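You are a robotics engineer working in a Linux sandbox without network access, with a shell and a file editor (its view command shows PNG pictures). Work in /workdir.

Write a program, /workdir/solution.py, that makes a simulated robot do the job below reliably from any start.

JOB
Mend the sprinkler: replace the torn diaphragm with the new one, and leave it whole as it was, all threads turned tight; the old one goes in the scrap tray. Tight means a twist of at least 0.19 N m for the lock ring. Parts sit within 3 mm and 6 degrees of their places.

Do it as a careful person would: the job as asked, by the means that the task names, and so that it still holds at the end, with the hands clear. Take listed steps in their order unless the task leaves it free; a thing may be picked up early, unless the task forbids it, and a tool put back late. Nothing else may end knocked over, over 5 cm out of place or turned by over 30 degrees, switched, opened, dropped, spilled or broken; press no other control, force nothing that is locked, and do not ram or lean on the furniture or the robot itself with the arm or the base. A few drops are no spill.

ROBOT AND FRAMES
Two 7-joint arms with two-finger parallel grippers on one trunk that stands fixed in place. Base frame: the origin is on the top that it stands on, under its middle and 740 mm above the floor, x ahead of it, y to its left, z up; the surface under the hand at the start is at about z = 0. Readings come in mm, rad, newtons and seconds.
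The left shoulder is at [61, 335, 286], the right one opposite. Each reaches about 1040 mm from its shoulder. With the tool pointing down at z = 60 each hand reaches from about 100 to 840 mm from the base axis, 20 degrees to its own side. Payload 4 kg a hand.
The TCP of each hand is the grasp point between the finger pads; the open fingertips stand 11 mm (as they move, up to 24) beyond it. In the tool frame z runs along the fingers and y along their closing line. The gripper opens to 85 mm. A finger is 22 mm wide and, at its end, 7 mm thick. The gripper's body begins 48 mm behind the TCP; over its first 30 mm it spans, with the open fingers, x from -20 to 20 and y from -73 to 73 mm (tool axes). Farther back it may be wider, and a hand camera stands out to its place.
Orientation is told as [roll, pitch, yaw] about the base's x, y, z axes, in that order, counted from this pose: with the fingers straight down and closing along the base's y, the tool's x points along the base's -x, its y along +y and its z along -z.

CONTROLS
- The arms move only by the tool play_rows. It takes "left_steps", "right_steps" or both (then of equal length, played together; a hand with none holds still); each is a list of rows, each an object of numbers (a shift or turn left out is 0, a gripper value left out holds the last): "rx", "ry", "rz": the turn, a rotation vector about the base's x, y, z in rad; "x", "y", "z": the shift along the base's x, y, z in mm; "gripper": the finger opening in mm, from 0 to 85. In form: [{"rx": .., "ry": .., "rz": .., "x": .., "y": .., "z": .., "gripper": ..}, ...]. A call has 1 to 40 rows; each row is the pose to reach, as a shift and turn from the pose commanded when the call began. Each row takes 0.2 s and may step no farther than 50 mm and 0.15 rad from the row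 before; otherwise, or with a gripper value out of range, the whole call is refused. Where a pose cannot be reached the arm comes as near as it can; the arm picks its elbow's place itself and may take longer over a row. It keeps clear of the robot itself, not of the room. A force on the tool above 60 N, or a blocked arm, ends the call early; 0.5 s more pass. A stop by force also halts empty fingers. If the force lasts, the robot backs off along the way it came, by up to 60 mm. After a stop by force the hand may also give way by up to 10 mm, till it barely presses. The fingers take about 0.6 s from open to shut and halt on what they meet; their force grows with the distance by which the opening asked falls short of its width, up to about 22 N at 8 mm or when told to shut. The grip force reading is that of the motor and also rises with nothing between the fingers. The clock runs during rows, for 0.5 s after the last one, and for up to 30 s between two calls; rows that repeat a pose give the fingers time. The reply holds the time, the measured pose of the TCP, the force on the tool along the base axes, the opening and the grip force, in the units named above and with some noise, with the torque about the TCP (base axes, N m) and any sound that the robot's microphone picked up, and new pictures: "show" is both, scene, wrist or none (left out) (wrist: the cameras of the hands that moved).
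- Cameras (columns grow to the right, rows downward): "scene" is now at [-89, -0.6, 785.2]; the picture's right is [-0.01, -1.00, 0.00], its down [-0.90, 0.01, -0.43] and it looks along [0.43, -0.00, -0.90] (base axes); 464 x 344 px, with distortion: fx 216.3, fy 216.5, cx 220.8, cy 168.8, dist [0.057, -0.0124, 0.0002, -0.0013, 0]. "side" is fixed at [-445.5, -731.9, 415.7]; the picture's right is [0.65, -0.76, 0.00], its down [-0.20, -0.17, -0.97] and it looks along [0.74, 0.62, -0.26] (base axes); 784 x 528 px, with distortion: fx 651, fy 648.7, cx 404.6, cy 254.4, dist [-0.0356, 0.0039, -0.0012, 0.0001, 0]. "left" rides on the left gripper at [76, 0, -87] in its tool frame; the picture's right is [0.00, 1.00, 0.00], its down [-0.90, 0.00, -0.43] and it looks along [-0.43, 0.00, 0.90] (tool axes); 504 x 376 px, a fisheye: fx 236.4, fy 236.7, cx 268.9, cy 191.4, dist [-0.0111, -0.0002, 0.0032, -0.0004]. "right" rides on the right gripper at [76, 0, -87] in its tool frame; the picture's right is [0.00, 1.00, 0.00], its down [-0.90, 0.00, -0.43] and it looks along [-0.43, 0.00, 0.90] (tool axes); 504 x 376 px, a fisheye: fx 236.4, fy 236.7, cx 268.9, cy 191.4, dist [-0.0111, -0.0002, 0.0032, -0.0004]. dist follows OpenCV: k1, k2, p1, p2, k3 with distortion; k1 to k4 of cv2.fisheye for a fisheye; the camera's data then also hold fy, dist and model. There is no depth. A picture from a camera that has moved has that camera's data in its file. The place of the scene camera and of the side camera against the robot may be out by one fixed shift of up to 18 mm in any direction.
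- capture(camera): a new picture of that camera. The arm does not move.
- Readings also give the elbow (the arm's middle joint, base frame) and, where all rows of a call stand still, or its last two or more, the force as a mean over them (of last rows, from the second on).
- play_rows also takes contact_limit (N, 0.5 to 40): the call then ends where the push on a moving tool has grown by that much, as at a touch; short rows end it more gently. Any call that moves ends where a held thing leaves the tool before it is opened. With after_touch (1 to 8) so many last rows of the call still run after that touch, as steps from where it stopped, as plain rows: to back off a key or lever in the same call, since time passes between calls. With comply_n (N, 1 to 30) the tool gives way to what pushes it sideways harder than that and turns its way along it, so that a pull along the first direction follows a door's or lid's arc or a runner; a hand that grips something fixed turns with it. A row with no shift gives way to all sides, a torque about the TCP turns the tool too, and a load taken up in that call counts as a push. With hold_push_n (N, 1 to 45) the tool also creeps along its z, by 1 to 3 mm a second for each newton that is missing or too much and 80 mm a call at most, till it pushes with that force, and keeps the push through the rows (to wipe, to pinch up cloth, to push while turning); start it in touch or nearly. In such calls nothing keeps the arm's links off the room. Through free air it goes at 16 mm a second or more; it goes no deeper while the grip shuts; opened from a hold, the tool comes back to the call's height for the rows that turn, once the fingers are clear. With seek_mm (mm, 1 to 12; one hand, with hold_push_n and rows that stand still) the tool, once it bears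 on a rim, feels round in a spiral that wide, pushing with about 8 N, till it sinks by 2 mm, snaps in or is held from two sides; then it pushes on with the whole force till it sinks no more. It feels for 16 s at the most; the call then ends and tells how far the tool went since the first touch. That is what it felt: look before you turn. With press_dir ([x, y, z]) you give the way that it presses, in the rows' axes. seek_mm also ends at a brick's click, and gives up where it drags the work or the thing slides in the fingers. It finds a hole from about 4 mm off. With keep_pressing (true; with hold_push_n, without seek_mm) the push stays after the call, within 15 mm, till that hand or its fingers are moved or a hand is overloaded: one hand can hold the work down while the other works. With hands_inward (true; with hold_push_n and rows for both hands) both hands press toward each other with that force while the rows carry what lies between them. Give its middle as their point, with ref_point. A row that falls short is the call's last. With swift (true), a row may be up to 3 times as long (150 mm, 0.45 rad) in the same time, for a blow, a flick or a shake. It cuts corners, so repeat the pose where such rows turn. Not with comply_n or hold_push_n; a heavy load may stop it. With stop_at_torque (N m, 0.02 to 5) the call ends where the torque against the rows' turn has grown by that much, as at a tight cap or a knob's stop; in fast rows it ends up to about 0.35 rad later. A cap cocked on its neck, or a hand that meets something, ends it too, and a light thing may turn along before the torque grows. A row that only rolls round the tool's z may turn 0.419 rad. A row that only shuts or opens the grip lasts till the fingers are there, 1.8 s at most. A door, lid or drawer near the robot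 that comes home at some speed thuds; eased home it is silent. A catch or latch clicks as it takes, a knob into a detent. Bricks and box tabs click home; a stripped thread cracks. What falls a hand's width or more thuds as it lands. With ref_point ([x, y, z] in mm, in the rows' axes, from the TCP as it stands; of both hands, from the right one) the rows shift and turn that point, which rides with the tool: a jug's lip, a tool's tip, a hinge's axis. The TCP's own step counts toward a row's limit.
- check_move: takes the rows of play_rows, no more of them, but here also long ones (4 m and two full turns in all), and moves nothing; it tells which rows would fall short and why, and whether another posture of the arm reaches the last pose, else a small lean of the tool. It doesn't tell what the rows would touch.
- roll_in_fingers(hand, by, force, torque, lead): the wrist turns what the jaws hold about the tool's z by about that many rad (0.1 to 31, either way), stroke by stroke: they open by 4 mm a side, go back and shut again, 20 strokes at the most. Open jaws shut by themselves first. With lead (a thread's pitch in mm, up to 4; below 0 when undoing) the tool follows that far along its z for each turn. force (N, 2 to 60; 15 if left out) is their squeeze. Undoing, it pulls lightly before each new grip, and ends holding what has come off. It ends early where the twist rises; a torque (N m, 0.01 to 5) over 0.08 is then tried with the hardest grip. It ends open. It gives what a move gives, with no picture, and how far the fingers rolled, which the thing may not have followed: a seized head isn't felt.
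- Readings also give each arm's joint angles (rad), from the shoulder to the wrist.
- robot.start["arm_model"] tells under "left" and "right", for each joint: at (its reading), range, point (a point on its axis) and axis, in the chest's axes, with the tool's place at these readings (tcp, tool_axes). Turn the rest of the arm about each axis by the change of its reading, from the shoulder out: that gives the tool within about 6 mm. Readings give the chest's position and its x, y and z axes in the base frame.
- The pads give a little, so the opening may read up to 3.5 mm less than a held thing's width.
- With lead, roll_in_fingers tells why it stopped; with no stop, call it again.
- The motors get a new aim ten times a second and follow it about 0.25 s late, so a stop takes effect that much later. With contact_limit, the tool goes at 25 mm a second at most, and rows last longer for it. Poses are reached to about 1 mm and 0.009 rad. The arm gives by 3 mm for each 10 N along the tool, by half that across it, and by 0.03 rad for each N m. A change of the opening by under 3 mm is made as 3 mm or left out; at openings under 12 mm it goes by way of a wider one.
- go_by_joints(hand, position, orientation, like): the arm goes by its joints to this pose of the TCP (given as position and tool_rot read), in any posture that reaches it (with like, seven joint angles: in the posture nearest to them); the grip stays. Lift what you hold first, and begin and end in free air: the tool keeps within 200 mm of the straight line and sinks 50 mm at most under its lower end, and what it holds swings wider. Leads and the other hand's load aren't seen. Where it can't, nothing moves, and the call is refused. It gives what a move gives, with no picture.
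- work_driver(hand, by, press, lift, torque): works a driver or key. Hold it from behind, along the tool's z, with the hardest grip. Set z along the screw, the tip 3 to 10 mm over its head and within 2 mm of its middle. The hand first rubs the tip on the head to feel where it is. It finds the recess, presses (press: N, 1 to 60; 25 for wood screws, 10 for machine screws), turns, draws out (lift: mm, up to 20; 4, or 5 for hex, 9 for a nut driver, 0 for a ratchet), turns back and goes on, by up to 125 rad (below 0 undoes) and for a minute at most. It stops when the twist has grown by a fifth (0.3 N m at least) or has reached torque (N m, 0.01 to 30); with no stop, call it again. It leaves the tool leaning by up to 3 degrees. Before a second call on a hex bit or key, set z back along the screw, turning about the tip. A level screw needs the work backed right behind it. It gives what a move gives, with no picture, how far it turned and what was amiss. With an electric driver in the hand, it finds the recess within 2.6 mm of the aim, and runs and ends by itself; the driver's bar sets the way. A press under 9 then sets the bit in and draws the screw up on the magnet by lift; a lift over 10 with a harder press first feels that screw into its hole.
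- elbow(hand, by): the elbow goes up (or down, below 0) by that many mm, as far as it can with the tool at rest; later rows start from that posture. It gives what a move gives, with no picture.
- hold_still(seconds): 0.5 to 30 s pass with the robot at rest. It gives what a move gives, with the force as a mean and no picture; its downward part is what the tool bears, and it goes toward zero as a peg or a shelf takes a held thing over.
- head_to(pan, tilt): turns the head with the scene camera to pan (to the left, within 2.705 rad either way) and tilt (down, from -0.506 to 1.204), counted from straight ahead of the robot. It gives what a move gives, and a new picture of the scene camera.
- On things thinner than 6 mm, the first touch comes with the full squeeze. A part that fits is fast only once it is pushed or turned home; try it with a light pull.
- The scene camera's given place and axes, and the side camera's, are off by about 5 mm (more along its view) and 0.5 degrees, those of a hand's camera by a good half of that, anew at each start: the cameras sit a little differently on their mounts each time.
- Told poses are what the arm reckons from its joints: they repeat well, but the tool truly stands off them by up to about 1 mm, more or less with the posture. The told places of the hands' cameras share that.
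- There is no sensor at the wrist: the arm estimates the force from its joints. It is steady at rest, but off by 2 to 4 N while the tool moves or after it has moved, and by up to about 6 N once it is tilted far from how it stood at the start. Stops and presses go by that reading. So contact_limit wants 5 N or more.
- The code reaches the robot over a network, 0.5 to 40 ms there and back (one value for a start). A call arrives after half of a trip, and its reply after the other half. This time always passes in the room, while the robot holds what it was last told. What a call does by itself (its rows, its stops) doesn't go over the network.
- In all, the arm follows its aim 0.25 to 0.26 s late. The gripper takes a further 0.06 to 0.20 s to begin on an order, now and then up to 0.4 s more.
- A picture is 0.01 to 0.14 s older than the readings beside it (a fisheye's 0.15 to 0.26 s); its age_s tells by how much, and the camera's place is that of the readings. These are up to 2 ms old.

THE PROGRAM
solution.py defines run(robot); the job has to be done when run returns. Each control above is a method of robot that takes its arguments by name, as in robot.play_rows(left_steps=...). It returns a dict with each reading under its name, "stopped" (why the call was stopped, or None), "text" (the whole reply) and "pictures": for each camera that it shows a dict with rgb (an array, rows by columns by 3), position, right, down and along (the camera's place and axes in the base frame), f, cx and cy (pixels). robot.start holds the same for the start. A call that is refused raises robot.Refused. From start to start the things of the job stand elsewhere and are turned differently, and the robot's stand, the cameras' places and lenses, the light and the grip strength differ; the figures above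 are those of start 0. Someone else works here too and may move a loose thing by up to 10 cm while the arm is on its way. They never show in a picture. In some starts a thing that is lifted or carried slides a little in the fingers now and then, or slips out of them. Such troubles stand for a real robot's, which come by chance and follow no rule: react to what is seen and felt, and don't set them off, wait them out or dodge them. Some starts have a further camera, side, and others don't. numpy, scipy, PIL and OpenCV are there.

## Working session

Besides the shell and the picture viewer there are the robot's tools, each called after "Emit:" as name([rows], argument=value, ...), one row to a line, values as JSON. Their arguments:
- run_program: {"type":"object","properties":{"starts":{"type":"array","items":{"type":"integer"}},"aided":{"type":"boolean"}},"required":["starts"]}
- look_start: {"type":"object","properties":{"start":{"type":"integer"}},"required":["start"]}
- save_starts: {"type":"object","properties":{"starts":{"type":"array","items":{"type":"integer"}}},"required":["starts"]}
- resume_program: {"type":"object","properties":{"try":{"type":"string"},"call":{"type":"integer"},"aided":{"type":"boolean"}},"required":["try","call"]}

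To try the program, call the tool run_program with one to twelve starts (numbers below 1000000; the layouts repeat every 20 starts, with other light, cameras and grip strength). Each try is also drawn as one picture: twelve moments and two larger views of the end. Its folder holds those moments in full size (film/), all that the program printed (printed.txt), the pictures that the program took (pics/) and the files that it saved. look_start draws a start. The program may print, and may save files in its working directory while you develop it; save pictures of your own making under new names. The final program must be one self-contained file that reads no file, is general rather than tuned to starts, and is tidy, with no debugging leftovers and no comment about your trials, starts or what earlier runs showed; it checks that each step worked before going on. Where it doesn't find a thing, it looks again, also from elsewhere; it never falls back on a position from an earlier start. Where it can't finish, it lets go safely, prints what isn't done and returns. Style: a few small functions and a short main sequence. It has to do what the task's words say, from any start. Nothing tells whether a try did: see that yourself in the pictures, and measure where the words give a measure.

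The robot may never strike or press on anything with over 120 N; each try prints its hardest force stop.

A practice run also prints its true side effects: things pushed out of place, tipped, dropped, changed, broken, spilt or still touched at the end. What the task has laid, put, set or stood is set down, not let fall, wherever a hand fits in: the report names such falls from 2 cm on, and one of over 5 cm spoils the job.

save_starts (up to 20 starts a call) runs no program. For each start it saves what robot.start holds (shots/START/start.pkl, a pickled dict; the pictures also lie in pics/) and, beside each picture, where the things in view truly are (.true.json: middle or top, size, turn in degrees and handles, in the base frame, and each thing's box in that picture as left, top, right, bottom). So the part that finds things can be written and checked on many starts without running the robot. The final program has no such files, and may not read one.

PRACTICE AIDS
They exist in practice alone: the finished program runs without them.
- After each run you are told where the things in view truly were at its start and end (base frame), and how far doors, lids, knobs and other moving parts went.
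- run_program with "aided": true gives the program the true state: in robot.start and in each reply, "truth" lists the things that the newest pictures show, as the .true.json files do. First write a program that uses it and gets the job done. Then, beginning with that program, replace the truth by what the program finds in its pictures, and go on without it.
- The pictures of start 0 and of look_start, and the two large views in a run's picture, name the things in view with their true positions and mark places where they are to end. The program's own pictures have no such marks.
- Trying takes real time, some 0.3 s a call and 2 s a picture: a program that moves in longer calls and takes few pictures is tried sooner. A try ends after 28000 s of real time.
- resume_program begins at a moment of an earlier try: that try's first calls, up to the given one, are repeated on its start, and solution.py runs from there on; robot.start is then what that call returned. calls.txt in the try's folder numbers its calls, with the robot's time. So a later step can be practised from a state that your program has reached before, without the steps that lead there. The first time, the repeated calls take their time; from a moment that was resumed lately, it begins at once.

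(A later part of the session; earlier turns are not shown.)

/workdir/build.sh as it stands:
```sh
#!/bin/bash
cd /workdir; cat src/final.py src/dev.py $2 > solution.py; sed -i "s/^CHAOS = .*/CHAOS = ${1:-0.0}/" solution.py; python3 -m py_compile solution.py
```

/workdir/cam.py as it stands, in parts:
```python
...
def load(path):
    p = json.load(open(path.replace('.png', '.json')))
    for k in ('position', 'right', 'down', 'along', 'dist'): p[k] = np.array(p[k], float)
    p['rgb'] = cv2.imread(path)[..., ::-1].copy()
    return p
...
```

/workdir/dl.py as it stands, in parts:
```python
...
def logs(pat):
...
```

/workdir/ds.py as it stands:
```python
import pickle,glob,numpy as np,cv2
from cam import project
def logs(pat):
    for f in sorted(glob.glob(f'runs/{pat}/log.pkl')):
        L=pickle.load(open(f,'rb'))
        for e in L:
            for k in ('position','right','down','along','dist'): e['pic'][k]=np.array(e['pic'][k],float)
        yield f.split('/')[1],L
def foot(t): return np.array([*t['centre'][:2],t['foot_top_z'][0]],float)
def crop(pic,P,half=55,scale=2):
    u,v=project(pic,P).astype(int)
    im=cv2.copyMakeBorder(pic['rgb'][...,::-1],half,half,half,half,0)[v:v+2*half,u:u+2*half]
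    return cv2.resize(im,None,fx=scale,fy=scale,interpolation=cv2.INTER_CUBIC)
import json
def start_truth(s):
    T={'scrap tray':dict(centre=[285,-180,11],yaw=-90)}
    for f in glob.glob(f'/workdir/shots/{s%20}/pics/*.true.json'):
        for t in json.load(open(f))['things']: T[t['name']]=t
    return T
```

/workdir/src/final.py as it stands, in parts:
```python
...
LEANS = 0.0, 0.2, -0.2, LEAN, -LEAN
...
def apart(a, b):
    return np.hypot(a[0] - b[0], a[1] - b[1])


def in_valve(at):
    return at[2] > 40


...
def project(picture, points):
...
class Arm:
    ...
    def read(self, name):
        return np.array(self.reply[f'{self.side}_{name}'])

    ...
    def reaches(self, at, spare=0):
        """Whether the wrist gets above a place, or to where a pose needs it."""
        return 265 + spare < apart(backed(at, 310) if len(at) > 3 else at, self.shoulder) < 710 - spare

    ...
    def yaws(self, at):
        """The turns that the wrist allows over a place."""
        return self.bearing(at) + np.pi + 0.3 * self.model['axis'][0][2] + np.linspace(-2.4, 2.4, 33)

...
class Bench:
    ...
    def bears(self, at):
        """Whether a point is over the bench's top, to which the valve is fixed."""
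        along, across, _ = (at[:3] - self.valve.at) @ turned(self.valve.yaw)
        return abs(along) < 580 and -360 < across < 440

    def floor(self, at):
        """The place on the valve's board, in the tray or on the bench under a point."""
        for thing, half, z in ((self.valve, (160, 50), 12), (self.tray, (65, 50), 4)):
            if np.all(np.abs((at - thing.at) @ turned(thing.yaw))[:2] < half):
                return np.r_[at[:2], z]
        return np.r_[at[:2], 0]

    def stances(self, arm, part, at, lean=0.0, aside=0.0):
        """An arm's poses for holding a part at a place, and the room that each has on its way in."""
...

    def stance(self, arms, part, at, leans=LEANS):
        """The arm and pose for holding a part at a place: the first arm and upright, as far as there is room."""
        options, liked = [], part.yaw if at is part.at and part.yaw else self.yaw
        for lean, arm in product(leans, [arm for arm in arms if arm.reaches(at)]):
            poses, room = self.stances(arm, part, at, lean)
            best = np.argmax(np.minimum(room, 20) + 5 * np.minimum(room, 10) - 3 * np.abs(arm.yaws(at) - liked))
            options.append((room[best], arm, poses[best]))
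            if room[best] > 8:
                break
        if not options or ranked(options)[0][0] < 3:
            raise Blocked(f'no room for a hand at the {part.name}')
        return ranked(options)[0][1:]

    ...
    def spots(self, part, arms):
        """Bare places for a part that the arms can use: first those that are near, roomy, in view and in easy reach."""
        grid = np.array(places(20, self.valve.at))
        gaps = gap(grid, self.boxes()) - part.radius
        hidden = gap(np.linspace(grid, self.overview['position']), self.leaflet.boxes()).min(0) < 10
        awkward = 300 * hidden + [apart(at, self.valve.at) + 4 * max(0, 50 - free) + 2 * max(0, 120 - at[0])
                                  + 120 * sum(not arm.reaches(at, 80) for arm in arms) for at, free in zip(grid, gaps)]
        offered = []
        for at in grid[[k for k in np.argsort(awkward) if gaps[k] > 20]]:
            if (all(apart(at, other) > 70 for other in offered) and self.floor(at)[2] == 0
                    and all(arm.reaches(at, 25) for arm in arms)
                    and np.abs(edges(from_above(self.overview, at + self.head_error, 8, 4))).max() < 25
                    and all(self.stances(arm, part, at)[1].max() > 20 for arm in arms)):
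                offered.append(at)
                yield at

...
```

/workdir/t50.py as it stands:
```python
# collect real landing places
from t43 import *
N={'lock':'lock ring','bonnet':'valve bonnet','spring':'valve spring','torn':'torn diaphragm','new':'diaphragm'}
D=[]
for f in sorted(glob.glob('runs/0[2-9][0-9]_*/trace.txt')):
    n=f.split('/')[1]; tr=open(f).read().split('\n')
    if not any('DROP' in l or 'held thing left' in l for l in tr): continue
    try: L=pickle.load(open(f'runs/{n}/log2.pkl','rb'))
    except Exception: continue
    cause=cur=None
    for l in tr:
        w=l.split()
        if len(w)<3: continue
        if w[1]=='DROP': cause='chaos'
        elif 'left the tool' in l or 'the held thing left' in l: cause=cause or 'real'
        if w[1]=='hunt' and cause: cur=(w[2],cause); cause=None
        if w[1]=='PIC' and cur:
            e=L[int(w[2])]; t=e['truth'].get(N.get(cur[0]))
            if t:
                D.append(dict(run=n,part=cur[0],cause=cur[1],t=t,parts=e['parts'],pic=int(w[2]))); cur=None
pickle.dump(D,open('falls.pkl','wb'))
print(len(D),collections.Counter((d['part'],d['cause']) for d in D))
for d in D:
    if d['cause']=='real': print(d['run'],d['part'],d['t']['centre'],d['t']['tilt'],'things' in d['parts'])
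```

```bash
cd /workdir && d=$(ls -d runs/* | tail -1); grep -v "way_out\|PIC\|VIA\|POSTURE" $d/trace.txt | sed 's/ dia\[[^]]*\]//; s/ bon\[.*//' | cut -c1-150 | tail -42
```

```text
   0.0 hunt  spring
 246.9   = best (0.32,[ 229.59 -200.27    0.  ],0.00,tilt0) (0.32,[ 340.44 -249.35    0.  ],0.00,tilt0)
 260.8   = best (0.41,[ 246.23 -235.03    4.  ],0.00,tilt0) (0.35,[ 346.34 -245.02    0.  ],0.26,tilt90)
 271.1   = best (0.39,[108.54 -89.38   0.  ],0.00,tilt0) (0.38,[108.2  -32.05   0.  ],0.00,tilt0)
 285.7   = best (0.77,[ 257.17 -516.8     0.  ],0.26,tilt90) (0.70,[ 257.07 -516.5     0.  ],0.26,tilt90)
 314.6   sight  right spring [ 263.08 -515.03   29.49    3.43   -0.35    0.  ]
 317.2     . #38    [ 256.7 -516.8   77.9] yaw -2.848 w 37.6 F [-1.   0.5 -0.9] Tz -0.04
 318.2     = fit 0.80 [ 261.38 -519.18    0.  ] rest 1 heading 14
 319.6     . #41    [ 280.1 -509.8   78.1] yaw -2.854 w 37.6 F [-0.4 -0.8 -0.2] Tz -0.07
 319.6 bring  spring
 319.6   take  spring (left,right)
 326.3     sight  right spring [ 267.28 -517.38   29.49    3.44   -0.35    0.  ]
 328.6       . #47    [ 261.4 -519.5   78.4] yaw -2.843 w 37.6 F [-1.   0.5  0.2] Tz 0.03
 329.6       = fit 0.79 [ 258.12 -519.56    0.  ] rest 1 heading 14
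 331.0       . #50    [ 283.9 -511.9   77.9] yaw -2.843 w 37.6 F [-1.7  0.7  0.1] Tz 0.08
 334.0     . #52 [10]   [ 263.5 -517.6   29.4] yaw -2.845 w 37.6 F [ 0.  -0.8  0. ] Tz 0.22
 337.5   = take (right,0.95)
 337.5   lay_aside  right spring (right,left) 0.95
 337.5     lower  right spring [300.  80.   0.] 0.95
 337.5     !! lower Blocked no room for a hand at the spring
 337.5     lower  right spring [300. 160.   0.] 0.95
 350.5       . #61 [6]   [297.  151.5  25.9] yaw -1.871 w 14.1 F [-2.2 -1.7 -1.9] Tz -0.01
 350.5     = lower -3.50
 350.5     let_go  right spring [300. 160.   0.]
 351.8       sight  right spring [297.07 150.7   26.16   4.41   0.95   0.  ]
 353.8         . #63    [290.9 132.9  77.4] yaw -1.876 w 38.1 F [-0.5 -0.9 -0.5] Tz 0.01
 354.8         = fit 0.88 [302.81 167.5    0.  ] 
 354.8 END cpu 31 valve [160.13  20.24   0.  ] squint [array([-2.09, -3.36,  0.  ]), array([0., 0., 0.])] left
```

```bash
cd /workdir && python3 - <<'EOF'
p='src/final.py'; s=open(p).read()
a="""            if (all(apart(at, other) > 70 for other in offered) and self.floor(at)[2] == 0
"""
assert s.count(a)==1
s=s.replace(a,"""            if (all(apart(at, other) > 70 for other in offered) and self.bears(at) and self.floor(at)[2] == 0
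""")
open(p,'w').write(s)
EOF
cp src/final.py src/final_v5.py; ./build.sh 0.05
```

```text
(no output)
```

Emit:
run_program(starts=[240,242,243,246,247,251,253,257,258,259], aided=true)

```text
start 240: the program ran to its end; ended at 522 s after 310 calls; force stops 0; side effects: none; picture: runs/055_start240/film.png
truly, at the start (base frame, mm): diaphragm middle [126.0, -205.0, 11.0], turned 53.0 degrees; valve bonnet middle [160.0, 20.0, 80.0], turned -90.0 degrees; lock ring middle [160.0, 20.0, 60.0], turned -90.0 degrees; valve scrap top [285.0, -180.0, 4.0], turned -90.0 degrees; leaflet middle [399.0, 142.0, 133.0], turned -101.0 degrees; scrap tray middle [285.0, -180.0, 11.0], turned -90.0 degrees
truly, at the end (base frame, mm): diaphragm middle [159.0, 20.0, 69.0], turned 168.0 degrees; valve bonnet middle [160.0, 20.0, 80.0], turned -99.0 degrees; lock ring middle [160.0, 20.0, 60.0], turned 41.0 degrees; torn diaphragm middle [287.0, -179.0, 15.0], turned -110.0 degrees; valve scrap top [285.0, -180.0, 4.0], turned -90.0 degrees

start 242: the program ran to its end; ended at 525 s after 306 calls; force stops 0; side effects: none; picture: runs/055_start242/film.png
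truly, at the start (base frame, mm): diaphragm middle [45.0, -194.0, 11.0], turned -76.0 degrees; valve bonnet middle [160.0, 20.0, 80.0], turned -90.0 degrees; lock ring middle [160.0, 20.0, 60.0], turned -90.0 degrees; valve scrap top [285.0, -180.0, 4.0], turned -90.0 degrees; leaflet middle [453.0, 60.0, 133.0], turned -90.0 degrees; scrap tray middle [285.0, -180.0, 11.0], turned -90.0 degrees
truly, at the end (base frame, mm): diaphragm middle [160.0, 21.0, 69.0], turned 43.0 degrees; valve bonnet middle [160.0, 21.0, 80.0], turned -91.0 degrees; lock ring middle [160.0, 20.0, 60.0], turned 42.0 degrees; torn diaphragm middle [286.0, -180.0, 15.0], turned -110.0 degrees; valve scrap top [285.0, -180.0, 4.0], turned -90.0 degrees

start 243: the program ran to its end; ended at 551 s after 333 calls; force stops 0; side effects: none; picture: runs/055_start243/film.png
truly, at the start (base frame, mm): diaphragm middle [230.0, 127.0, 11.0], turned 146.0 degrees; valve bonnet middle [420.0, 40.0, 80.0], turned 180.0 degrees; lock ring middle [420.0, 40.0, 60.0], turned 180.0 degrees; valve scrap top [220.0, -85.0, 4.0], turned 180.0 degrees; leaflet middle [538.0, -237.0, 133.0], turned 172.0 degrees; scrap tray middle [220.0, -85.0, 11.0], turned 180.0 degrees
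truly, at the end (base frame, mm): diaphragm middle [420.0, 39.0, 69.0], turned -135.0 degrees; valve bonnet middle [420.0, 40.0, 80.0], turned 179.0 degrees; lock ring middle [420.0, 40.0, 60.0], turned -44.0 degrees; torn diaphragm middle [220.0, -85.0, 15.0], turned 135.0 degrees; valve scrap top [220.0, -85.0, 4.0], turned 180.0 degrees

start 246: the program ran to its end; ended at 1278 s after 610 calls; force stops 0; side effects: none; picture: runs/055_start246/film.png
truly, at the start (base frame, mm): diaphragm middle [155.0, -85.0, 11.0], turned -78.0 degrees; valve bonnet middle [160.0, 120.0, 80.0], turned -90.0 degrees; lock ring middle [160.0, 120.0, 60.0], turned -90.0 degrees; valve scrap top [285.0, -80.0, 4.0], turned -90.0 degrees; scrap tray middle [285.0, -80.0, 11.0], turned -90.0 degrees; leaflet middle [445.0, 257.0, 133.0], turned -94.0 degrees
truly, at the end (base frame, mm): diaphragm middle [160.0, 120.0, 69.0], turned -55.0 degrees; valve spring middle [160.0, 121.0, 81.0], turned -92.0 degrees; valve bonnet middle [112.0, -383.0, 2.0], turned -29.0 degrees; lock ring middle [281.0, 160.0, 10.0], turned -92.0 degrees; torn diaphragm middle [124.0, -496.0, 15.0], turned -137.0 degrees; valve scrap top [99.0, -527.0, 4.0], turned -132.0 degrees; long divider middle [231.0, -810.0, 24.0], turned -90.0 degrees
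Stopped: the bonnet is nowhere to be seen and reached. Not done: fit the bonnet; screw the lock ring tight

start 247: the program ran to its end; ended at 645 s after 415 calls; force stops 0; side effects: none; picture: runs/055_start247/film.png
truly, at the start (base frame, mm): diaphragm middle [108.0, -150.0, 11.0], turned 24.0 degrees; valve bonnet middle [160.0, 70.0, 80.0], turned -90.0 degrees; lock ring middle [160.0, 70.0, 60.0], turned -90.0 degrees; valve scrap top [245.0, -157.0, 4.0], turned 92.0 degrees; leaflet middle [477.0, 46.0, 133.0], turned -101.0 degrees; scrap tray middle [245.0, -157.0, 11.0], turned 92.0 degrees
truly, at the end (base frame, mm): diaphragm middle [160.0, 70.0, 69.0], turned 77.0 degrees; valve bonnet middle [160.0, 70.0, 80.0], turned -92.0 degrees; lock ring middle [160.0, 70.0, 60.0], turned 152.0 degrees; torn diaphragm middle [245.0, -153.0, 15.0], turned -90.0 degrees; valve scrap top [245.0, -157.0, 4.0], turned 92.0 degrees

start 251: the program ran to its end; ended at 1112 s after 572 calls; force stops 0; side effects: none; picture: runs/055_start251/film.png
truly, at the start (base frame, mm): diaphragm middle [94.0, -198.0, 11.0], turned 63.0 degrees; valve bonnet middle [160.0, 120.0, 80.0], turned -90.0 degrees; lock ring middle [160.0, 120.0, 60.0], turned -90.0 degrees; valve scrap top [251.0, -104.0, 4.0], turned 81.0 degrees; scrap tray middle [251.0, -104.0, 11.0], turned 81.0 degrees; leaflet middle [481.0, 172.0, 133.0], turned -81.0 degrees
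truly, at the end (base frame, mm): diaphragm middle [160.0, 120.0, 69.0], turned 173.0 degrees; valve spring middle [-71.0, -420.0, 7.0], turned -82.0 degrees; valve bonnet middle [280.0, 220.0, 19.0], turned -93.0 degrees; lock ring middle [300.0, 121.0, 10.0], turned -139.0 degrees; torn diaphragm middle [250.0, -106.0, 15.0], turned -101.0 degrees; valve scrap top [251.0, -104.0, 4.0], turned 81.0 degrees; long divider middle [231.0, -810.0, 24.0], turned -90.0 degrees
Stopped: the spring is nowhere to be seen and reached. Not done: fit the spring; fit the bonnet; screw the lock ring tight

start 253: the program ran to its end; ended at 494 s after 298 calls; force stops 0; side effects: none; picture: runs/055_start253/film.png
truly, at the start (base frame, mm): diaphragm middle [305.0, 40.0, 11.0], turned -101.0 degrees; valve bonnet middle [210.0, 70.0, 80.0], turned -90.0 degrees; lock ring middle [210.0, 70.0, 60.0], turned -90.0 degrees; valve scrap top [285.0, -196.0, 4.0], turned 86.0 degrees; leaflet middle [534.0, 85.0, 133.0], turned -86.0 degrees; scrap tray middle [285.0, -196.0, 11.0], turned 86.0 degrees
truly, at the end (base frame, mm): diaphragm middle [210.0, 70.0, 69.0], turned -117.0 degrees; valve bonnet middle [210.0, 71.0, 80.0], turned -91.0 degrees; lock ring middle [210.0, 70.0, 60.0], turned 45.0 degrees; torn diaphragm middle [284.0, -193.0, 15.0], turned -52.0 degrees; valve scrap top [285.0, -196.0, 4.0], turned 86.0 degrees

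start 257: the program ran to its end; ended at 542 s after 340 calls; force stops 0; side effects: none; picture: runs/055_start257/film.png
truly, at the start (base frame, mm): diaphragm middle [311.0, 225.0, 11.0], turned 47.0 degrees; valve bonnet middle [210.0, 170.0, 80.0], turned -90.0 degrees; lock ring middle [210.0, 170.0, 60.0], turned -90.0 degrees; valve scrap top [335.0, -30.0, 4.0], turned -90.0 degrees; leaflet middle [528.0, 252.0, 133.0], turned -96.0 degrees; scrap tray middle [335.0, -30.0, 11.0], turned -90.0 degrees
truly, at the end (base frame, mm): diaphragm middle [210.0, 170.0, 69.0], turned 158.0 degrees; valve bonnet middle [210.0, 170.0, 80.0], turned -90.0 degrees; lock ring middle [210.0, 170.0, 60.0], turned 40.0 degrees; torn diaphragm middle [336.0, -31.0, 15.0], turned -90.0 degrees; valve scrap top [335.0, -30.0, 4.0], turned -90.0 degrees; long divider middle [281.0, -760.0, 24.0], turned -90.0 degrees; long divider middle [248.0, -760.0, 24.0], turned -90.0 degrees; short divider middle [215.0, -760.0, 24.0], turned -90.0 degrees; short divider middle [182.0, -760.0, 24.0], turned -90.0 degrees; glazed lid middle [420.0, -760.0, 14.0], turned -90.0 degrees; slotted block middle [215.0, -760.0, 9.0], turned -90.0 degrees; name plate middle [149.0, -760.0, 25.0], turned -90.0 degrees

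start 258: the program ran to its end; ended at 1788 s after 877 calls; force stops 0; side effects: none; picture: runs/055_start258/film.png
truly, at the start (base frame, mm): diaphragm middle [-5.0, -208.0, 11.0], turned -109.0 degrees; valve bonnet middle [110.0, -30.0, 80.0], turned -90.0 degrees; lock ring middle [110.0, -30.0, 60.0], turned -90.0 degrees; valve scrap top [235.0, -230.0, 4.0], turned -90.0 degrees; leaflet middle [320.0, 86.0, 133.0], turned -94.0 degrees
truly, at the end (base frame, mm): diaphragm middle [110.0, -29.0, 69.0], turned -28.0 degrees; valve bonnet middle [420.0, -200.0, 19.0], turned -98.0 degrees; lock ring middle [349.0, -287.0, 10.0], turned -84.0 degrees; torn diaphragm middle [235.0, -231.0, 15.0], turned -89.0 degrees; valve scrap top [235.0, -231.0, 4.0], turned -90.0 degrees
Stopped: the spring is nowhere to be seen and reached. Not done: fit the spring; fit the bonnet; screw the lock ring tight

start 259: the program ran to its end; ended at 544 s after 340 calls; force stops 0; side effects: none; picture: runs/055_start259/film.png
truly, at the start (base frame, mm): diaphragm middle [134.0, -149.0, 11.0], turned -151.0 degrees; valve bonnet middle [210.0, 70.0, 80.0], turned -90.0 degrees; lock ring middle [210.0, 70.0, 60.0], turned -90.0 degrees; valve scrap top [335.0, -130.0, 4.0], turned -90.0 degrees; leaflet middle [441.0, 188.0, 133.0], turned -73.0 degrees; scrap tray middle [335.0, -130.0, 11.0], turned -90.0 degrees
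truly, at the end (base frame, mm): diaphragm middle [210.0, 70.0, 69.0], turned -53.0 degrees; valve bonnet middle [210.0, 69.0, 80.0], turned -109.0 degrees; lock ring middle [210.0, 70.0, 60.0], turned 43.0 degrees; torn diaphragm middle [336.0, -131.0, 15.0], turned -98.0 degrees; valve scrap top [335.0, -130.0, 4.0], turned -90.0 degrees
```

```bash
cd /workdir; for d in runs/055_*; do echo "$(basename $d) drops $(grep -c DROP $d/trace.txt) hunts $(grep -c ' hunt  ' $d/trace.txt) views $(grep -c '= best' $d/trace.txt) $(grep END $d/trace.txt | cut -c1-24) $(cat $d/printed.txt | cut -c1-70)"; done
```

```text
055_start240 drops 0 hunts 0 views 1  521.8 END cpu 19 valve  
055_start242 drops 0 hunts 0 views 1  525.1 END cpu 16 valve  
055_start243 drops 1 hunts 1 views 3  550.8 END cpu 36 valve  
055_start246 drops 2 hunts 2 views 31 1278.3 END cpu 593 valve Stopped: the bonnet is nowhere to be seen and reached. Not done: fit t
055_start247 drops 2 hunts 2 views 3  644.9 END cpu 25 valve  
055_start251 drops 2 hunts 3 views 36 1112.0 END cpu 263 valve Stopped: the spring is nowhere to be seen and reached. Not done: fit t
055_start253 drops 0 hunts 0 views 1  494.1 END cpu 14 valve  
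055_start257 drops 1 hunts 1 views 2  541.8 END cpu 20 valve  
055_start258 drops 3 hunts 6 views 47 1788.5 END cpu 582 valve Stopped: the spring is nowhere to be seen and reached. Not done: fit t
055_start259 drops 1 hunts 1 views 2  543.8 END cpu 25 valve  
```

```bash
cd /workdir; grep -o "^ *[0-9.]* .*PIC [0-9]* #[0-9]*\|tra\[[^]]*\]" runs/055_start246/trace.txt | paste -sd' ' | sed 's/  */ /g; s/\([0-9.]* PIC\)/\n\1/g' | grep tra | awk '{k=$5$6; if(k!=p) print; p=k}'; python3 tr.py 055_start246 300 | cut -c1-180 | tail -32
```

```text
43.2 PIC 1 #15 tra[285, -80, 0] 
547.1 PIC 26 #340 tra[265, -174, 0] 
643.2 PIC 32 #383 tra[111, -515, 0] 
1167.0 PIC 53 #585 tra[110, -516, 0] 
1201.9 PIC 54 #591 tra[101, -526, 0] 
  318.6 lower left diaphragm [420. -40. 0.] 0.00 -> 0.30
  321.9 = fit 0.89 [421.68 -38.51 0.] P14 #194 dia[418, -38, 0]
  343.3 = fit 0.85 [417.35 -37.76 0.] P15 #208 dia[418, -38, 0]
355.0 = take (right,0.00)
355.8 DROP new diaphragm
357.5 NOTE play_rows ['heard: thud']
359.4 !! lower Lost
  389.0 = fit 0.74 [402. -38.35 0.] rest 1 heading 14 P17 #234 dia[409, -37, -17]/136
  390.3 hunt 1 views 0.87 last ['0.87'] 0.87,[403.03 -38.43 0.],0.52,tilt135)  P17 #234 dia[409, -37, -17]/136
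  402.6 = fit 0.75 [402.1 -38.16 0.] rest 1 heading 14 P18 #243 dia[409, -37, -17]/136
411.6 = take (right,0.68)
411.6 !! lower Blocked no room for a hand at the new diaphragm
  423.9 lower ight diaphragm [420. -40. 0.] 0.68 -> 5.92
  427.2 = fit 0.52 [429.63 -56.8 0.] rest 1 heading 239 P19 #259 dia[429, -62, 0]
  439.7 = fit 0.83 [428.68 -61.3 0.] P20 #266 dia[429, -62, 0]
  450.0 = fit 0.82 [429.05 -60.87 0.] P21 #273 dia[429, -62, 0]
462.0 = take (right,0.00)
  471.9 lower ght diaphragm [159.69 120.28 58. ] -> -0.10
  475.2 = fit 0.58 [160.44 118.52 58.] P22 #291 dia[160, 120, 58]
475.2 bring spring valve
  483.9 = fit 0.81 [280.07 259.61 0.] P23 #298 spr[281, 259, 0]
496.8 = take (right,0.00)
  507.6 lower right [159.69 120.28 73. ] -> -1.60
  510.8 = fit 0.69 [159.37 120.62 73.] P24 #316 spr[160, 121, 73]
510.8 bring bonnet valve
  522.1 = fit 0.87 [259.82 60.76 0.] P25 #323 bon[260, 60, 0]
535.8 = take (right,0.00)
536.6 DROP bonnet
540.3 !! lower Lost
  831.8 = fit 0.08 [418.32 -95.58 0.] rest 1 heading 0 P40 #461 bon[360, -451, -33]/55
  831.8 hunt 14 views 0.49 last ['0.12'] 0.12,[392.05 -68.2 0.],0.00,tilt98)  P40 #461 bon[360, -451, -33]/55
1254.7 !! bring Unfinished the bonnet is nowhere to be seen and reached
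```

View /workdir/runs/055_start246/film.png

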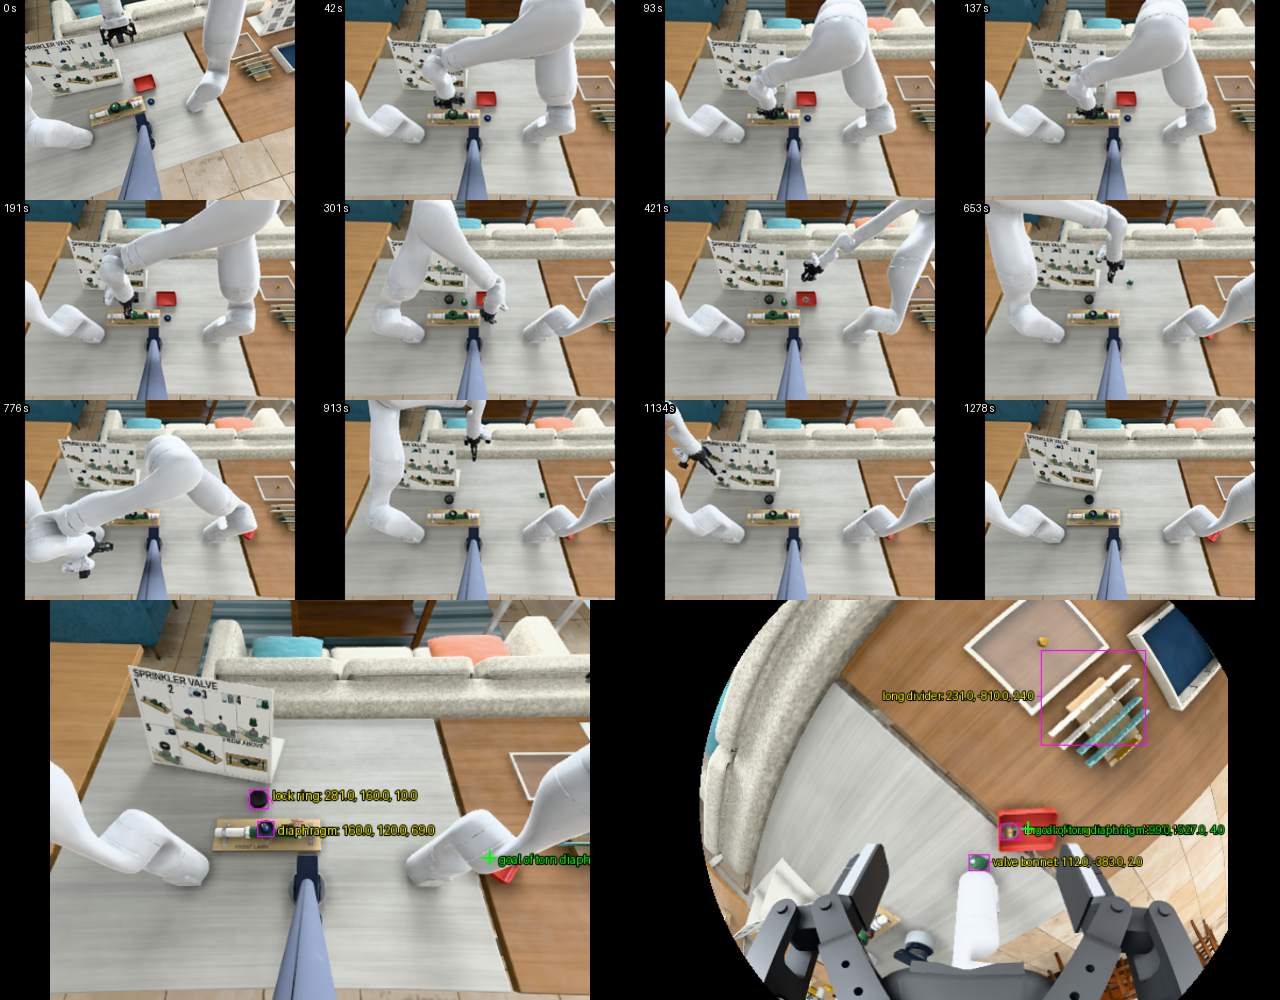

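```bash
cd /workdir && awk '$1>535' runs/055_start246/trace.txt | grep "PIC" | sed 's/^ *//; s/  */ /g' | awk '{t=$1; match($0,/bon\[[^]]*\][\/0-9]*/); b=substr($0,RSTART,RLENGTH); match($0,/tra\[[^]]*\]/); print t,b,substr($0,RSTART,RLENGTH)}' | head -12; echo; python3 tr.py 055_start251 380 | cut -c1-170 | tail -9; echo; python3 tr.py 055_start258 400 | cut -c1-170 | tail -26
```

```text
547.1 bon[296, -90, -20]/180 tra[265, -174, 0]
559.4 bon[230, -289, -23]/180 
572.2 bon[206, -380, -36]/142 
585.4 bon[419, 26, -31]/59 
599.0 bon[417, 4, -31]/59 
611.9 bon[418, -22, -31]/59 
643.2 bon[419, -90, -31]/58 tra[111, -515, 0]
656.3 bon[417, -115, -31]/58 
669.4 bon[414, -140, -31]/58 
700.8 bon[410, -208, -31]/59 
714.8 bon[407, -240, -31]/58 
743.1 bon[401, -307, -31]/58 tra[111, -515, 0]

  458.6 lower ght diaphragm [160.09 119.24 58. ] -> 0.40
  461.7 = fit 0.58 [160.71 117.07 58.] P21 #272 dia[160, 120, 58]
461.7 bring spring valve
  470.2 = fit 0.79 [278.8 19.26 0.] P22 #279 spr[280, 22, 0]
482.6 = take (right,0.00)
488.2 DROP spring
491.3 !! lower Lost
  1096.2 hunt 33 views 0.50 last ['0.24'] 0.24,[517.9 -428.51 0.],0.00,tilt0)  P55 #566 -
1096.2 !! bring Unfinished the spring is nowhere to be seen and reached

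  457.3 lower eft diaphragm [109.89 -29.65 58. ] -> -0.10
  460.6 = fit 0.66 [108.4 -29.83 58.] P19 #294 dia[110, -30, 58]
460.6 bring spring valve
  471.6 = fit 0.63 [10.46 -65.46 0.] rest 1 heading 90 P20 #301 spr[14, -68, -2]/90
479.5 = take (left,-0.75)
479.5 !! lower Blocked no room for a hand at the spring
  520.8 lower left [400. 400. 0.] -0.75 -> -1.25
  525.2 = fit 0.71 [397.76 402.6 0.] rest 1 heading 180 P21 #325 spr[396, 405, -1]/90
  558.2 = fit 0.66 [108.64 -29.84 58.] P22 #339 -
  588.7 = fit 0.75 [395.68 407.9 0.] rest 1 heading 165 P23 #353 spr[396, 405, -1]/90
  597.2 = fit 0.77 [395.62 407.2 0.] rest 1 heading 165 P24 #360 spr[396, 405, -1]/90
604.3 = take (left,-0.74)
604.3 !! lower Blocked no room for a hand at the spring
  615.3 lower left [400. 400. 0.] -0.74 -> -2.16
  619.8 = fit 0.85 [404.81 398.7 0.] P25 #376 spr[404, 399, 0]
  652.8 = fit 0.66 [108.51 -29.96 58.] P26 #390 -
  685.0 = fit 0.84 [404.82 400.46 0.] P27 #404 spr[404, 399, 0]
697.5 = take (left,0.00)
722.5 DROP spring
724.8 !! lower Lost
  738.2 hunt 1 views 0.67 last ['0.67'] 0.67,[111.65 -43.84 62.],0.00,tilt0)  P28 #428 spr[112, -44, 61]
744.3 !! take Lost
  814.3 hunt 5 views 0.63 last ['0.54'] 0.54,[112.58 -38.43 62.],0.00,tilt0)  P33 #476 spr[112, -44, 61]
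1076.0 !! take Lost
  1776.4 hunt 28 views 0.65 last ['0.26'] 0.26,[389.5 495.92 0.],0.00,tilt90)  P69 #871 -
1776.4 !! bring Unfinished the spring is nowhere to be seen and reached
```

```bash
cd /workdir && awk '$1>738 && $1<1100' runs/055_start258/trace.txt | grep -v "way_out\|VIA\|POSTURE" | sed 's/ dia\[[^]]*\]//; s/ bon\[.*//' | cut -c1-170 | grep -v "= best (0.[0-4]" | awk '!/PIC/ || /spr/' | head -50; python3 - <<'EOF'
from t43 import *
L=dict(logs('055_start258'))['055_start258']
ims=[]
for e in L[28:48]:
    p=e['pic']
    if apart(e['pose'],(110,-30))<130 and len(ims)<5:
        u,v=project(p,np.array([[110,-30,65.]])); im=cv2.copyMakeBorder(p['rgb'][...,::-1],50,50,50,50,0)[int(v[0]):int(v[0])+100,int(u[0]):int(u[0])+100]; ims.append(cv2.resize(im,None,fx=3.6,fy=3.6,interpolation=cv2.INTER_CUBIC)); print(e['time'],e['pose'],e['truth'].get('valve spring',{}).get('centre'))
cv2.imwrite('/tmp/a.png',np.hstack(ims))
EOF
```

```text
 738.2   check_below  spring
 738.2   take  spring (left,right)
 744.3     . #438 [10]  STOP the force on the tool  [111.6 -44.  102.6] yaw 2.906 w 25.9 F [ 0.4 -2.2  1.5] Tz 0.06
 744.3   !! take Lost 
 744.3   hunt  spring
 749.3     PIC 29 #444 left spr[112, -44, 61]
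 749.3     = best (0.63,[112.11 -43.37  62.  ],0.00,tilt0) (0.41,[ 203.47 -101.95    0.  ],0.00,tilt0)
 759.3     PIC 30 #450 left spr[112, -44, 61]
 769.9     PIC 31 #456 left spr[112, -44, 61]
 781.5     = best (0.58,[162.42 123.05   0.  ],0.00,tilt0) (0.58,[162.41 123.02   0.  ],0.00,tilt0)
 807.9     PIC 33 #476 right spr[112, -44, 61]
 807.9     = best (0.54,[112.58 -38.43  62.  ],0.00,tilt0) (0.50,[115.36 -30.8   73.  ],0.00,tilt0)
 850.0     PIC 34 #483 right spr[112, -44, 61]
 878.5     PIC 35 #496 left spr[112, -44, 61]
 912.7     PIC 36 #509 right spr[112, -44, 61]
 927.9     PIC 37 #515 right spr[112, -44, 61]
 927.9     = best (0.55,[163.84 119.73   0.  ],0.00,tilt0) (0.55,[163.84 119.73   0.  ],0.00,tilt0)
 956.1     PIC 38 #528 left spr[112, -44, 61]
 985.8     PIC 39 #541 right spr[112, -44, 61]
1007.7     PIC 40 #548 right spr[112, -44, 61]
1007.7     = best (0.50,[ 64.87 135.85   0.  ],0.00,tilt0) (0.23,[ 66.7  203.22   0.  ],0.00,tilt0)
1069.8   check_below  spring
1069.8   take  spring (left,right)
1076.0     . #578 [10]  STOP the force on the tool  [112.2 -43.6 101.3] yaw 2.909 w 25.9 F [ 1.3 -1.7  5.1] Tz 0.04
1076.0   !! take Lost 
1076.0   hunt  spring
1081.1     PIC 42 #584 left spr[112, -44, 61]
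1081.1     = best (0.65,[111.84 -43.07  62.  ],0.00,tilt0) (0.43,[ 163.39 -172.34    0.  ],0.00,tilt0)
1091.2     PIC 43 #590 left spr[112, -44, 61]
1091.2     = best (0.51,[ 162.17 -181.84    0.  ],0.00,tilt0) (0.50,[ 220.28 -118.74    0.  ],0.00,tilt0)
729.4 [109.5 -64.  165.    2.9   0.    0. ] [112.0, -44.0, 69.0]
749.3 [111.6  -44.   165.     2.91   0.     0.  ] [112.0, -44.0, 69.0]
769.9 [  0.   -80.   165.     2.48   0.     0.  ] [112.0, -44.0, 69.0]
781.5 [200.    40.   165.     2.92   0.     0.  ] None
807.9 [ 80.    80.   165.     2.86   0.     0.  ] [112.0, -44.0, 69.0]
```

View /tmp/a.png

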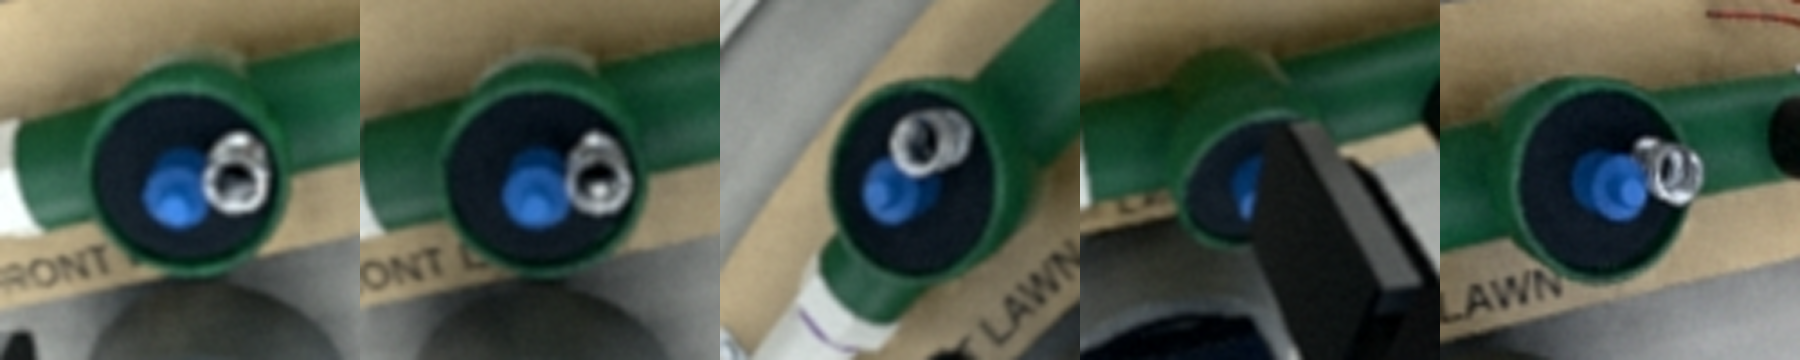

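```bash
cd /workdir && python3 - <<'EOF'
p='src/final.py'; s=open(p).read()
def rep(a,b):
    global s
    assert s.count(a)==1,a
    s=s.replace(a,b)
rep('''    def stance(self, arms, part, at, leans=LEANS):
        """The arm and pose for holding a part at a place: the first arm and upright, as far as there is room."""
        options, liked = [], part.yaw if at is part.at and part.yaw else self.yaw
        for lean, arm in product(leans, [arm for arm in arms if arm.reaches(at)]):
            poses, room = self.stances(arm, part, at, lean)
            best = np.argmax(np.minimum(room, 20) + 5 * np.minimum(room, 10) - 3 * np.abs(arm.yaws(at) - liked))
''','''    def drawbacks(self, part, at, yaws):
        """How ill each yaw suits: the accustomed one is best, but in the valve the fingers have to miss the stem."""
        if at is part.at and in_valve(at) and apart(at, self.valve.at) > 5:
            return 30 * np.abs(np.sin(yaws - np.arctan2(*(at - self.valve.at)[1::-1])))
        return 3 * np.abs(yaws - (at is part.at and part.yaw or self.yaw))

    def stance(self, arms, part, at, leans=LEANS):
        """The arm and pose for holding a part at a place: the first arm and upright, as far as there is room."""
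        options = []
        for lean, arm in product(leans, [arm for arm in arms if arm.reaches(at)]):
            poses, room = self.stances(arm, part, at, lean)
            best = np.argmax(np.minimum(room, 20) + 5 * np.minimum(room, 10) - self.drawbacks(part, at, arm.yaws(at)))
''')
open(p,'w').write(s)
EOF
awk 'length>120' src/final.py; python3 t50.py >/dev/null; python3 - <<'EOF'
import pickle
for k,d in enumerate(pickle.load(open('falls.pkl','rb'))):
    if d['t']['centre'][2]>50 or d['run'].startswith('055'): print(k,d['run'],d['part'],d['t']['centre'],d['t']['tilt'],d['pic'])
EOF
```

```text
6 024_start30 lock [260.0, 70.0, 68.0] 0 7
8 024_start30 spring [260.0, 70.0, 81.0] 0 17
9 024_start30 torn [250.0, 55.0, 75.0] 0 57
25 029_start34 lock [254.0, 127.0, 82.0] 35 7
36 030_start71 torn [177.0, 121.0, 75.0] 0 37
45 032_start88 lock [260.0, 70.0, 68.0] 0 19
46 032_start89 torn [313.0, 79.0, 68.0] 135 10
63 055_start243 torn [334.0, -60.0, 11.0] 0 10
64 055_start246 new [409.0, -37.0, 10.0] 136 16
65 055_start246 bonnet [296.0, -90.0, -2.0] 180 26
66 055_start247 new [126.0, -163.0, 11.0] 0 13
67 055_start247 lock [241.0, 66.0, 16.0] 12 22
68 055_start251 new [328.0, -21.0, 10.0] 136 13
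69 055_start251 spring [-71.0, -420.0, 7.0] 90 23
70 055_start257 lock [210.0, 170.0, 68.0] 0 7
71 055_start258 lock [349.0, -287.0, 10.0] 180 7
72 055_start258 spring [14.0, -68.0, 7.0] 90 10
73 055_start258 spring [112.0, -44.0, 69.0] 0 28
74 055_start259 bonnet [328.0, 14.0, 19.0] 0 17
```

```bash
cd /workdir && ls && cat build.sh && cat mkres.py && diff src/final_v5.py src/final.py
```

```text
__pycache__
build.sh
cam.py
d_close.pkl
d_diaphragm.pkl
d_lock_ring.pkl
d_tray.pkl
d_valve.pkl
d_valve_bonnet.pkl
dl.py
ds.py
e1.py
e10.py
e11.py
e12.py
e2.py
e3.py
e4.py
e5.py
e6.py
e7.py
e8.py
e9.py
falls.pkl
fits.py
lib0.py
mkres.py
montage.py
o1.txt
o10a.txt
o10b.txt
o2.txt
o30a.txt
o30b.txt
o35a.txt
o44a.txt
o44b.txt
pics
rep.sh
runs
shots
solution.py
src
start0
t1.py
t10.py
t11.py
t12.py
t13.py
t14.py
t15.py
t16.py
t17.py
t18.py
t19.py
t2.py
t20.pkl
t20.py
t21.py
t22.py
t22b.py
t23.py
t24.py
t25.py
t26.py
t27.py
t28.py
t29.py
t3.py
t30.py
t31.py
t32.py
t33.py
t34.py
t35.py
t36.py
t37.py
t38.py
t39.py
t4.py
t40.py
t41.py
t42.py
t43.py
t44.py
t45.py
t46.py
t47.py
t48.py
t49.py
t5.py
t50.py
t51.py
t52.py
t53.py
t54.py
t55.py
t6.py
t7.py
t8.py
t9.py
tr.py
v
#!/bin/bash
cd /workdir; cat src/final.py src/dev.py $2 > solution.py; sed -i "s/^CHAOS = .*/CHAOS = ${1:-0.0}/" solution.py; python3 -m py_compile solution.py
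# writes an extra that resumes after a fall: python3 mkres.py k   (k indexes falls.pkl)
import pickle,sys,base64,zlib,os,numpy as np,cv2
from ds import start_truth
d=pickle.load(open('falls.pkl','rb'))[int(sys.argv[1])]; n=d['run']; st=int(n.split('start')[1])
L=pickle.load(open(f'runs/{n}/log2.pkl','rb')); e=L[d['pic']]; T=start_truth(st%20)
s0=pickle.load(open(f'shots/{st%20}/start.pkl','rb'))
things=e['parts'].get('things') or [(np.r_[T[k]['centre'][:2],0.],np.radians(T[k]['yaw'])) for k in ('lock ring','scrap tray','leaflet')]
S=dict(model=s0['arm_model'],things=things,parts=e['parts'],side=e['side'],pose=e['pose'],squint=e['squint'],drift=e.get('drift',np.zeros(3)),over=L[0]['pic'],part=d['part'],first=[x['side'] for x in L if 'centre' in x['tag']][-1])
open('src/x.py','w').write('''
import base64,zlib
_S=pickle.loads(zlib.decompress(base64.b64decode(%r)))
def _run(robot):
    robot.start=dict(robot.start,arm_model=_S['model']); b=Bench(robot)
    for t,v in zip((b.valve,b.tray,b.leaflet),_S['things']): t.at,t.yaw=v
    for p in b.parts: p.at=_S['parts'][p.name]
    b.overview=dict(_S['over'],rgb=cv2.imdecode(_S['over']['rgb'],1)); b.arms.sort(key=lambda a:a.side!=_S['first'])
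    arm=b.busy=[a for a in b.arms if a.side==_S['side']][0]; arm.pose=_S['pose']; arm.squint=_S['squint']; arm.drift=_S['drift']
    b.yaw=b.arms[0].yaws(b.valve.at).mean(); b.yaw=b.stance(b.arms[:1],b.ring,b.seat(b.ring),[0.])[1][3]
    part=[p for p in b.parts if p.name.split()[0]==_S['part']][0]
    try:
        hunt(b,part); bring(b,part); print('laid aside',part.at,part.fallen)
    except Unfinished as x: print('FAILED',x)
'''%base64.b64encode(zlib.compress(pickle.dumps(S))))
os.system('./build.sh 0.0 src/x.py'); print(n,'call',e['call'],d['part'],d['t']['centre'])
532a533,538
>     def drawbacks(self, part, at, yaws):
>         """How ill each yaw suits: the accustomed one is best, but in the valve the fingers have to miss the stem."""
>         if at is part.at and in_valve(at) and apart(at, self.valve.at) > 5:
>             return 30 * np.abs(np.sin(yaws - np.arctan2(*(at - self.valve.at)[1::-1])))
>         return 3 * np.abs(yaws - (at is part.at and part.yaw or self.yaw))
> 
535c541
<         options, liked = [], part.yaw if at is part.at and part.yaw else self.yaw
---
>         options = []
538c544
<             best = np.argmax(np.minimum(room, 20) + 5 * np.minimum(room, 10) - 3 * np.abs(arm.yaws(at) - liked))
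---
>             best = np.argmax(np.minimum(room, 20) + 5 * np.minimum(room, 10) - self.drawbacks(part, at, arm.yaws(at)))
```

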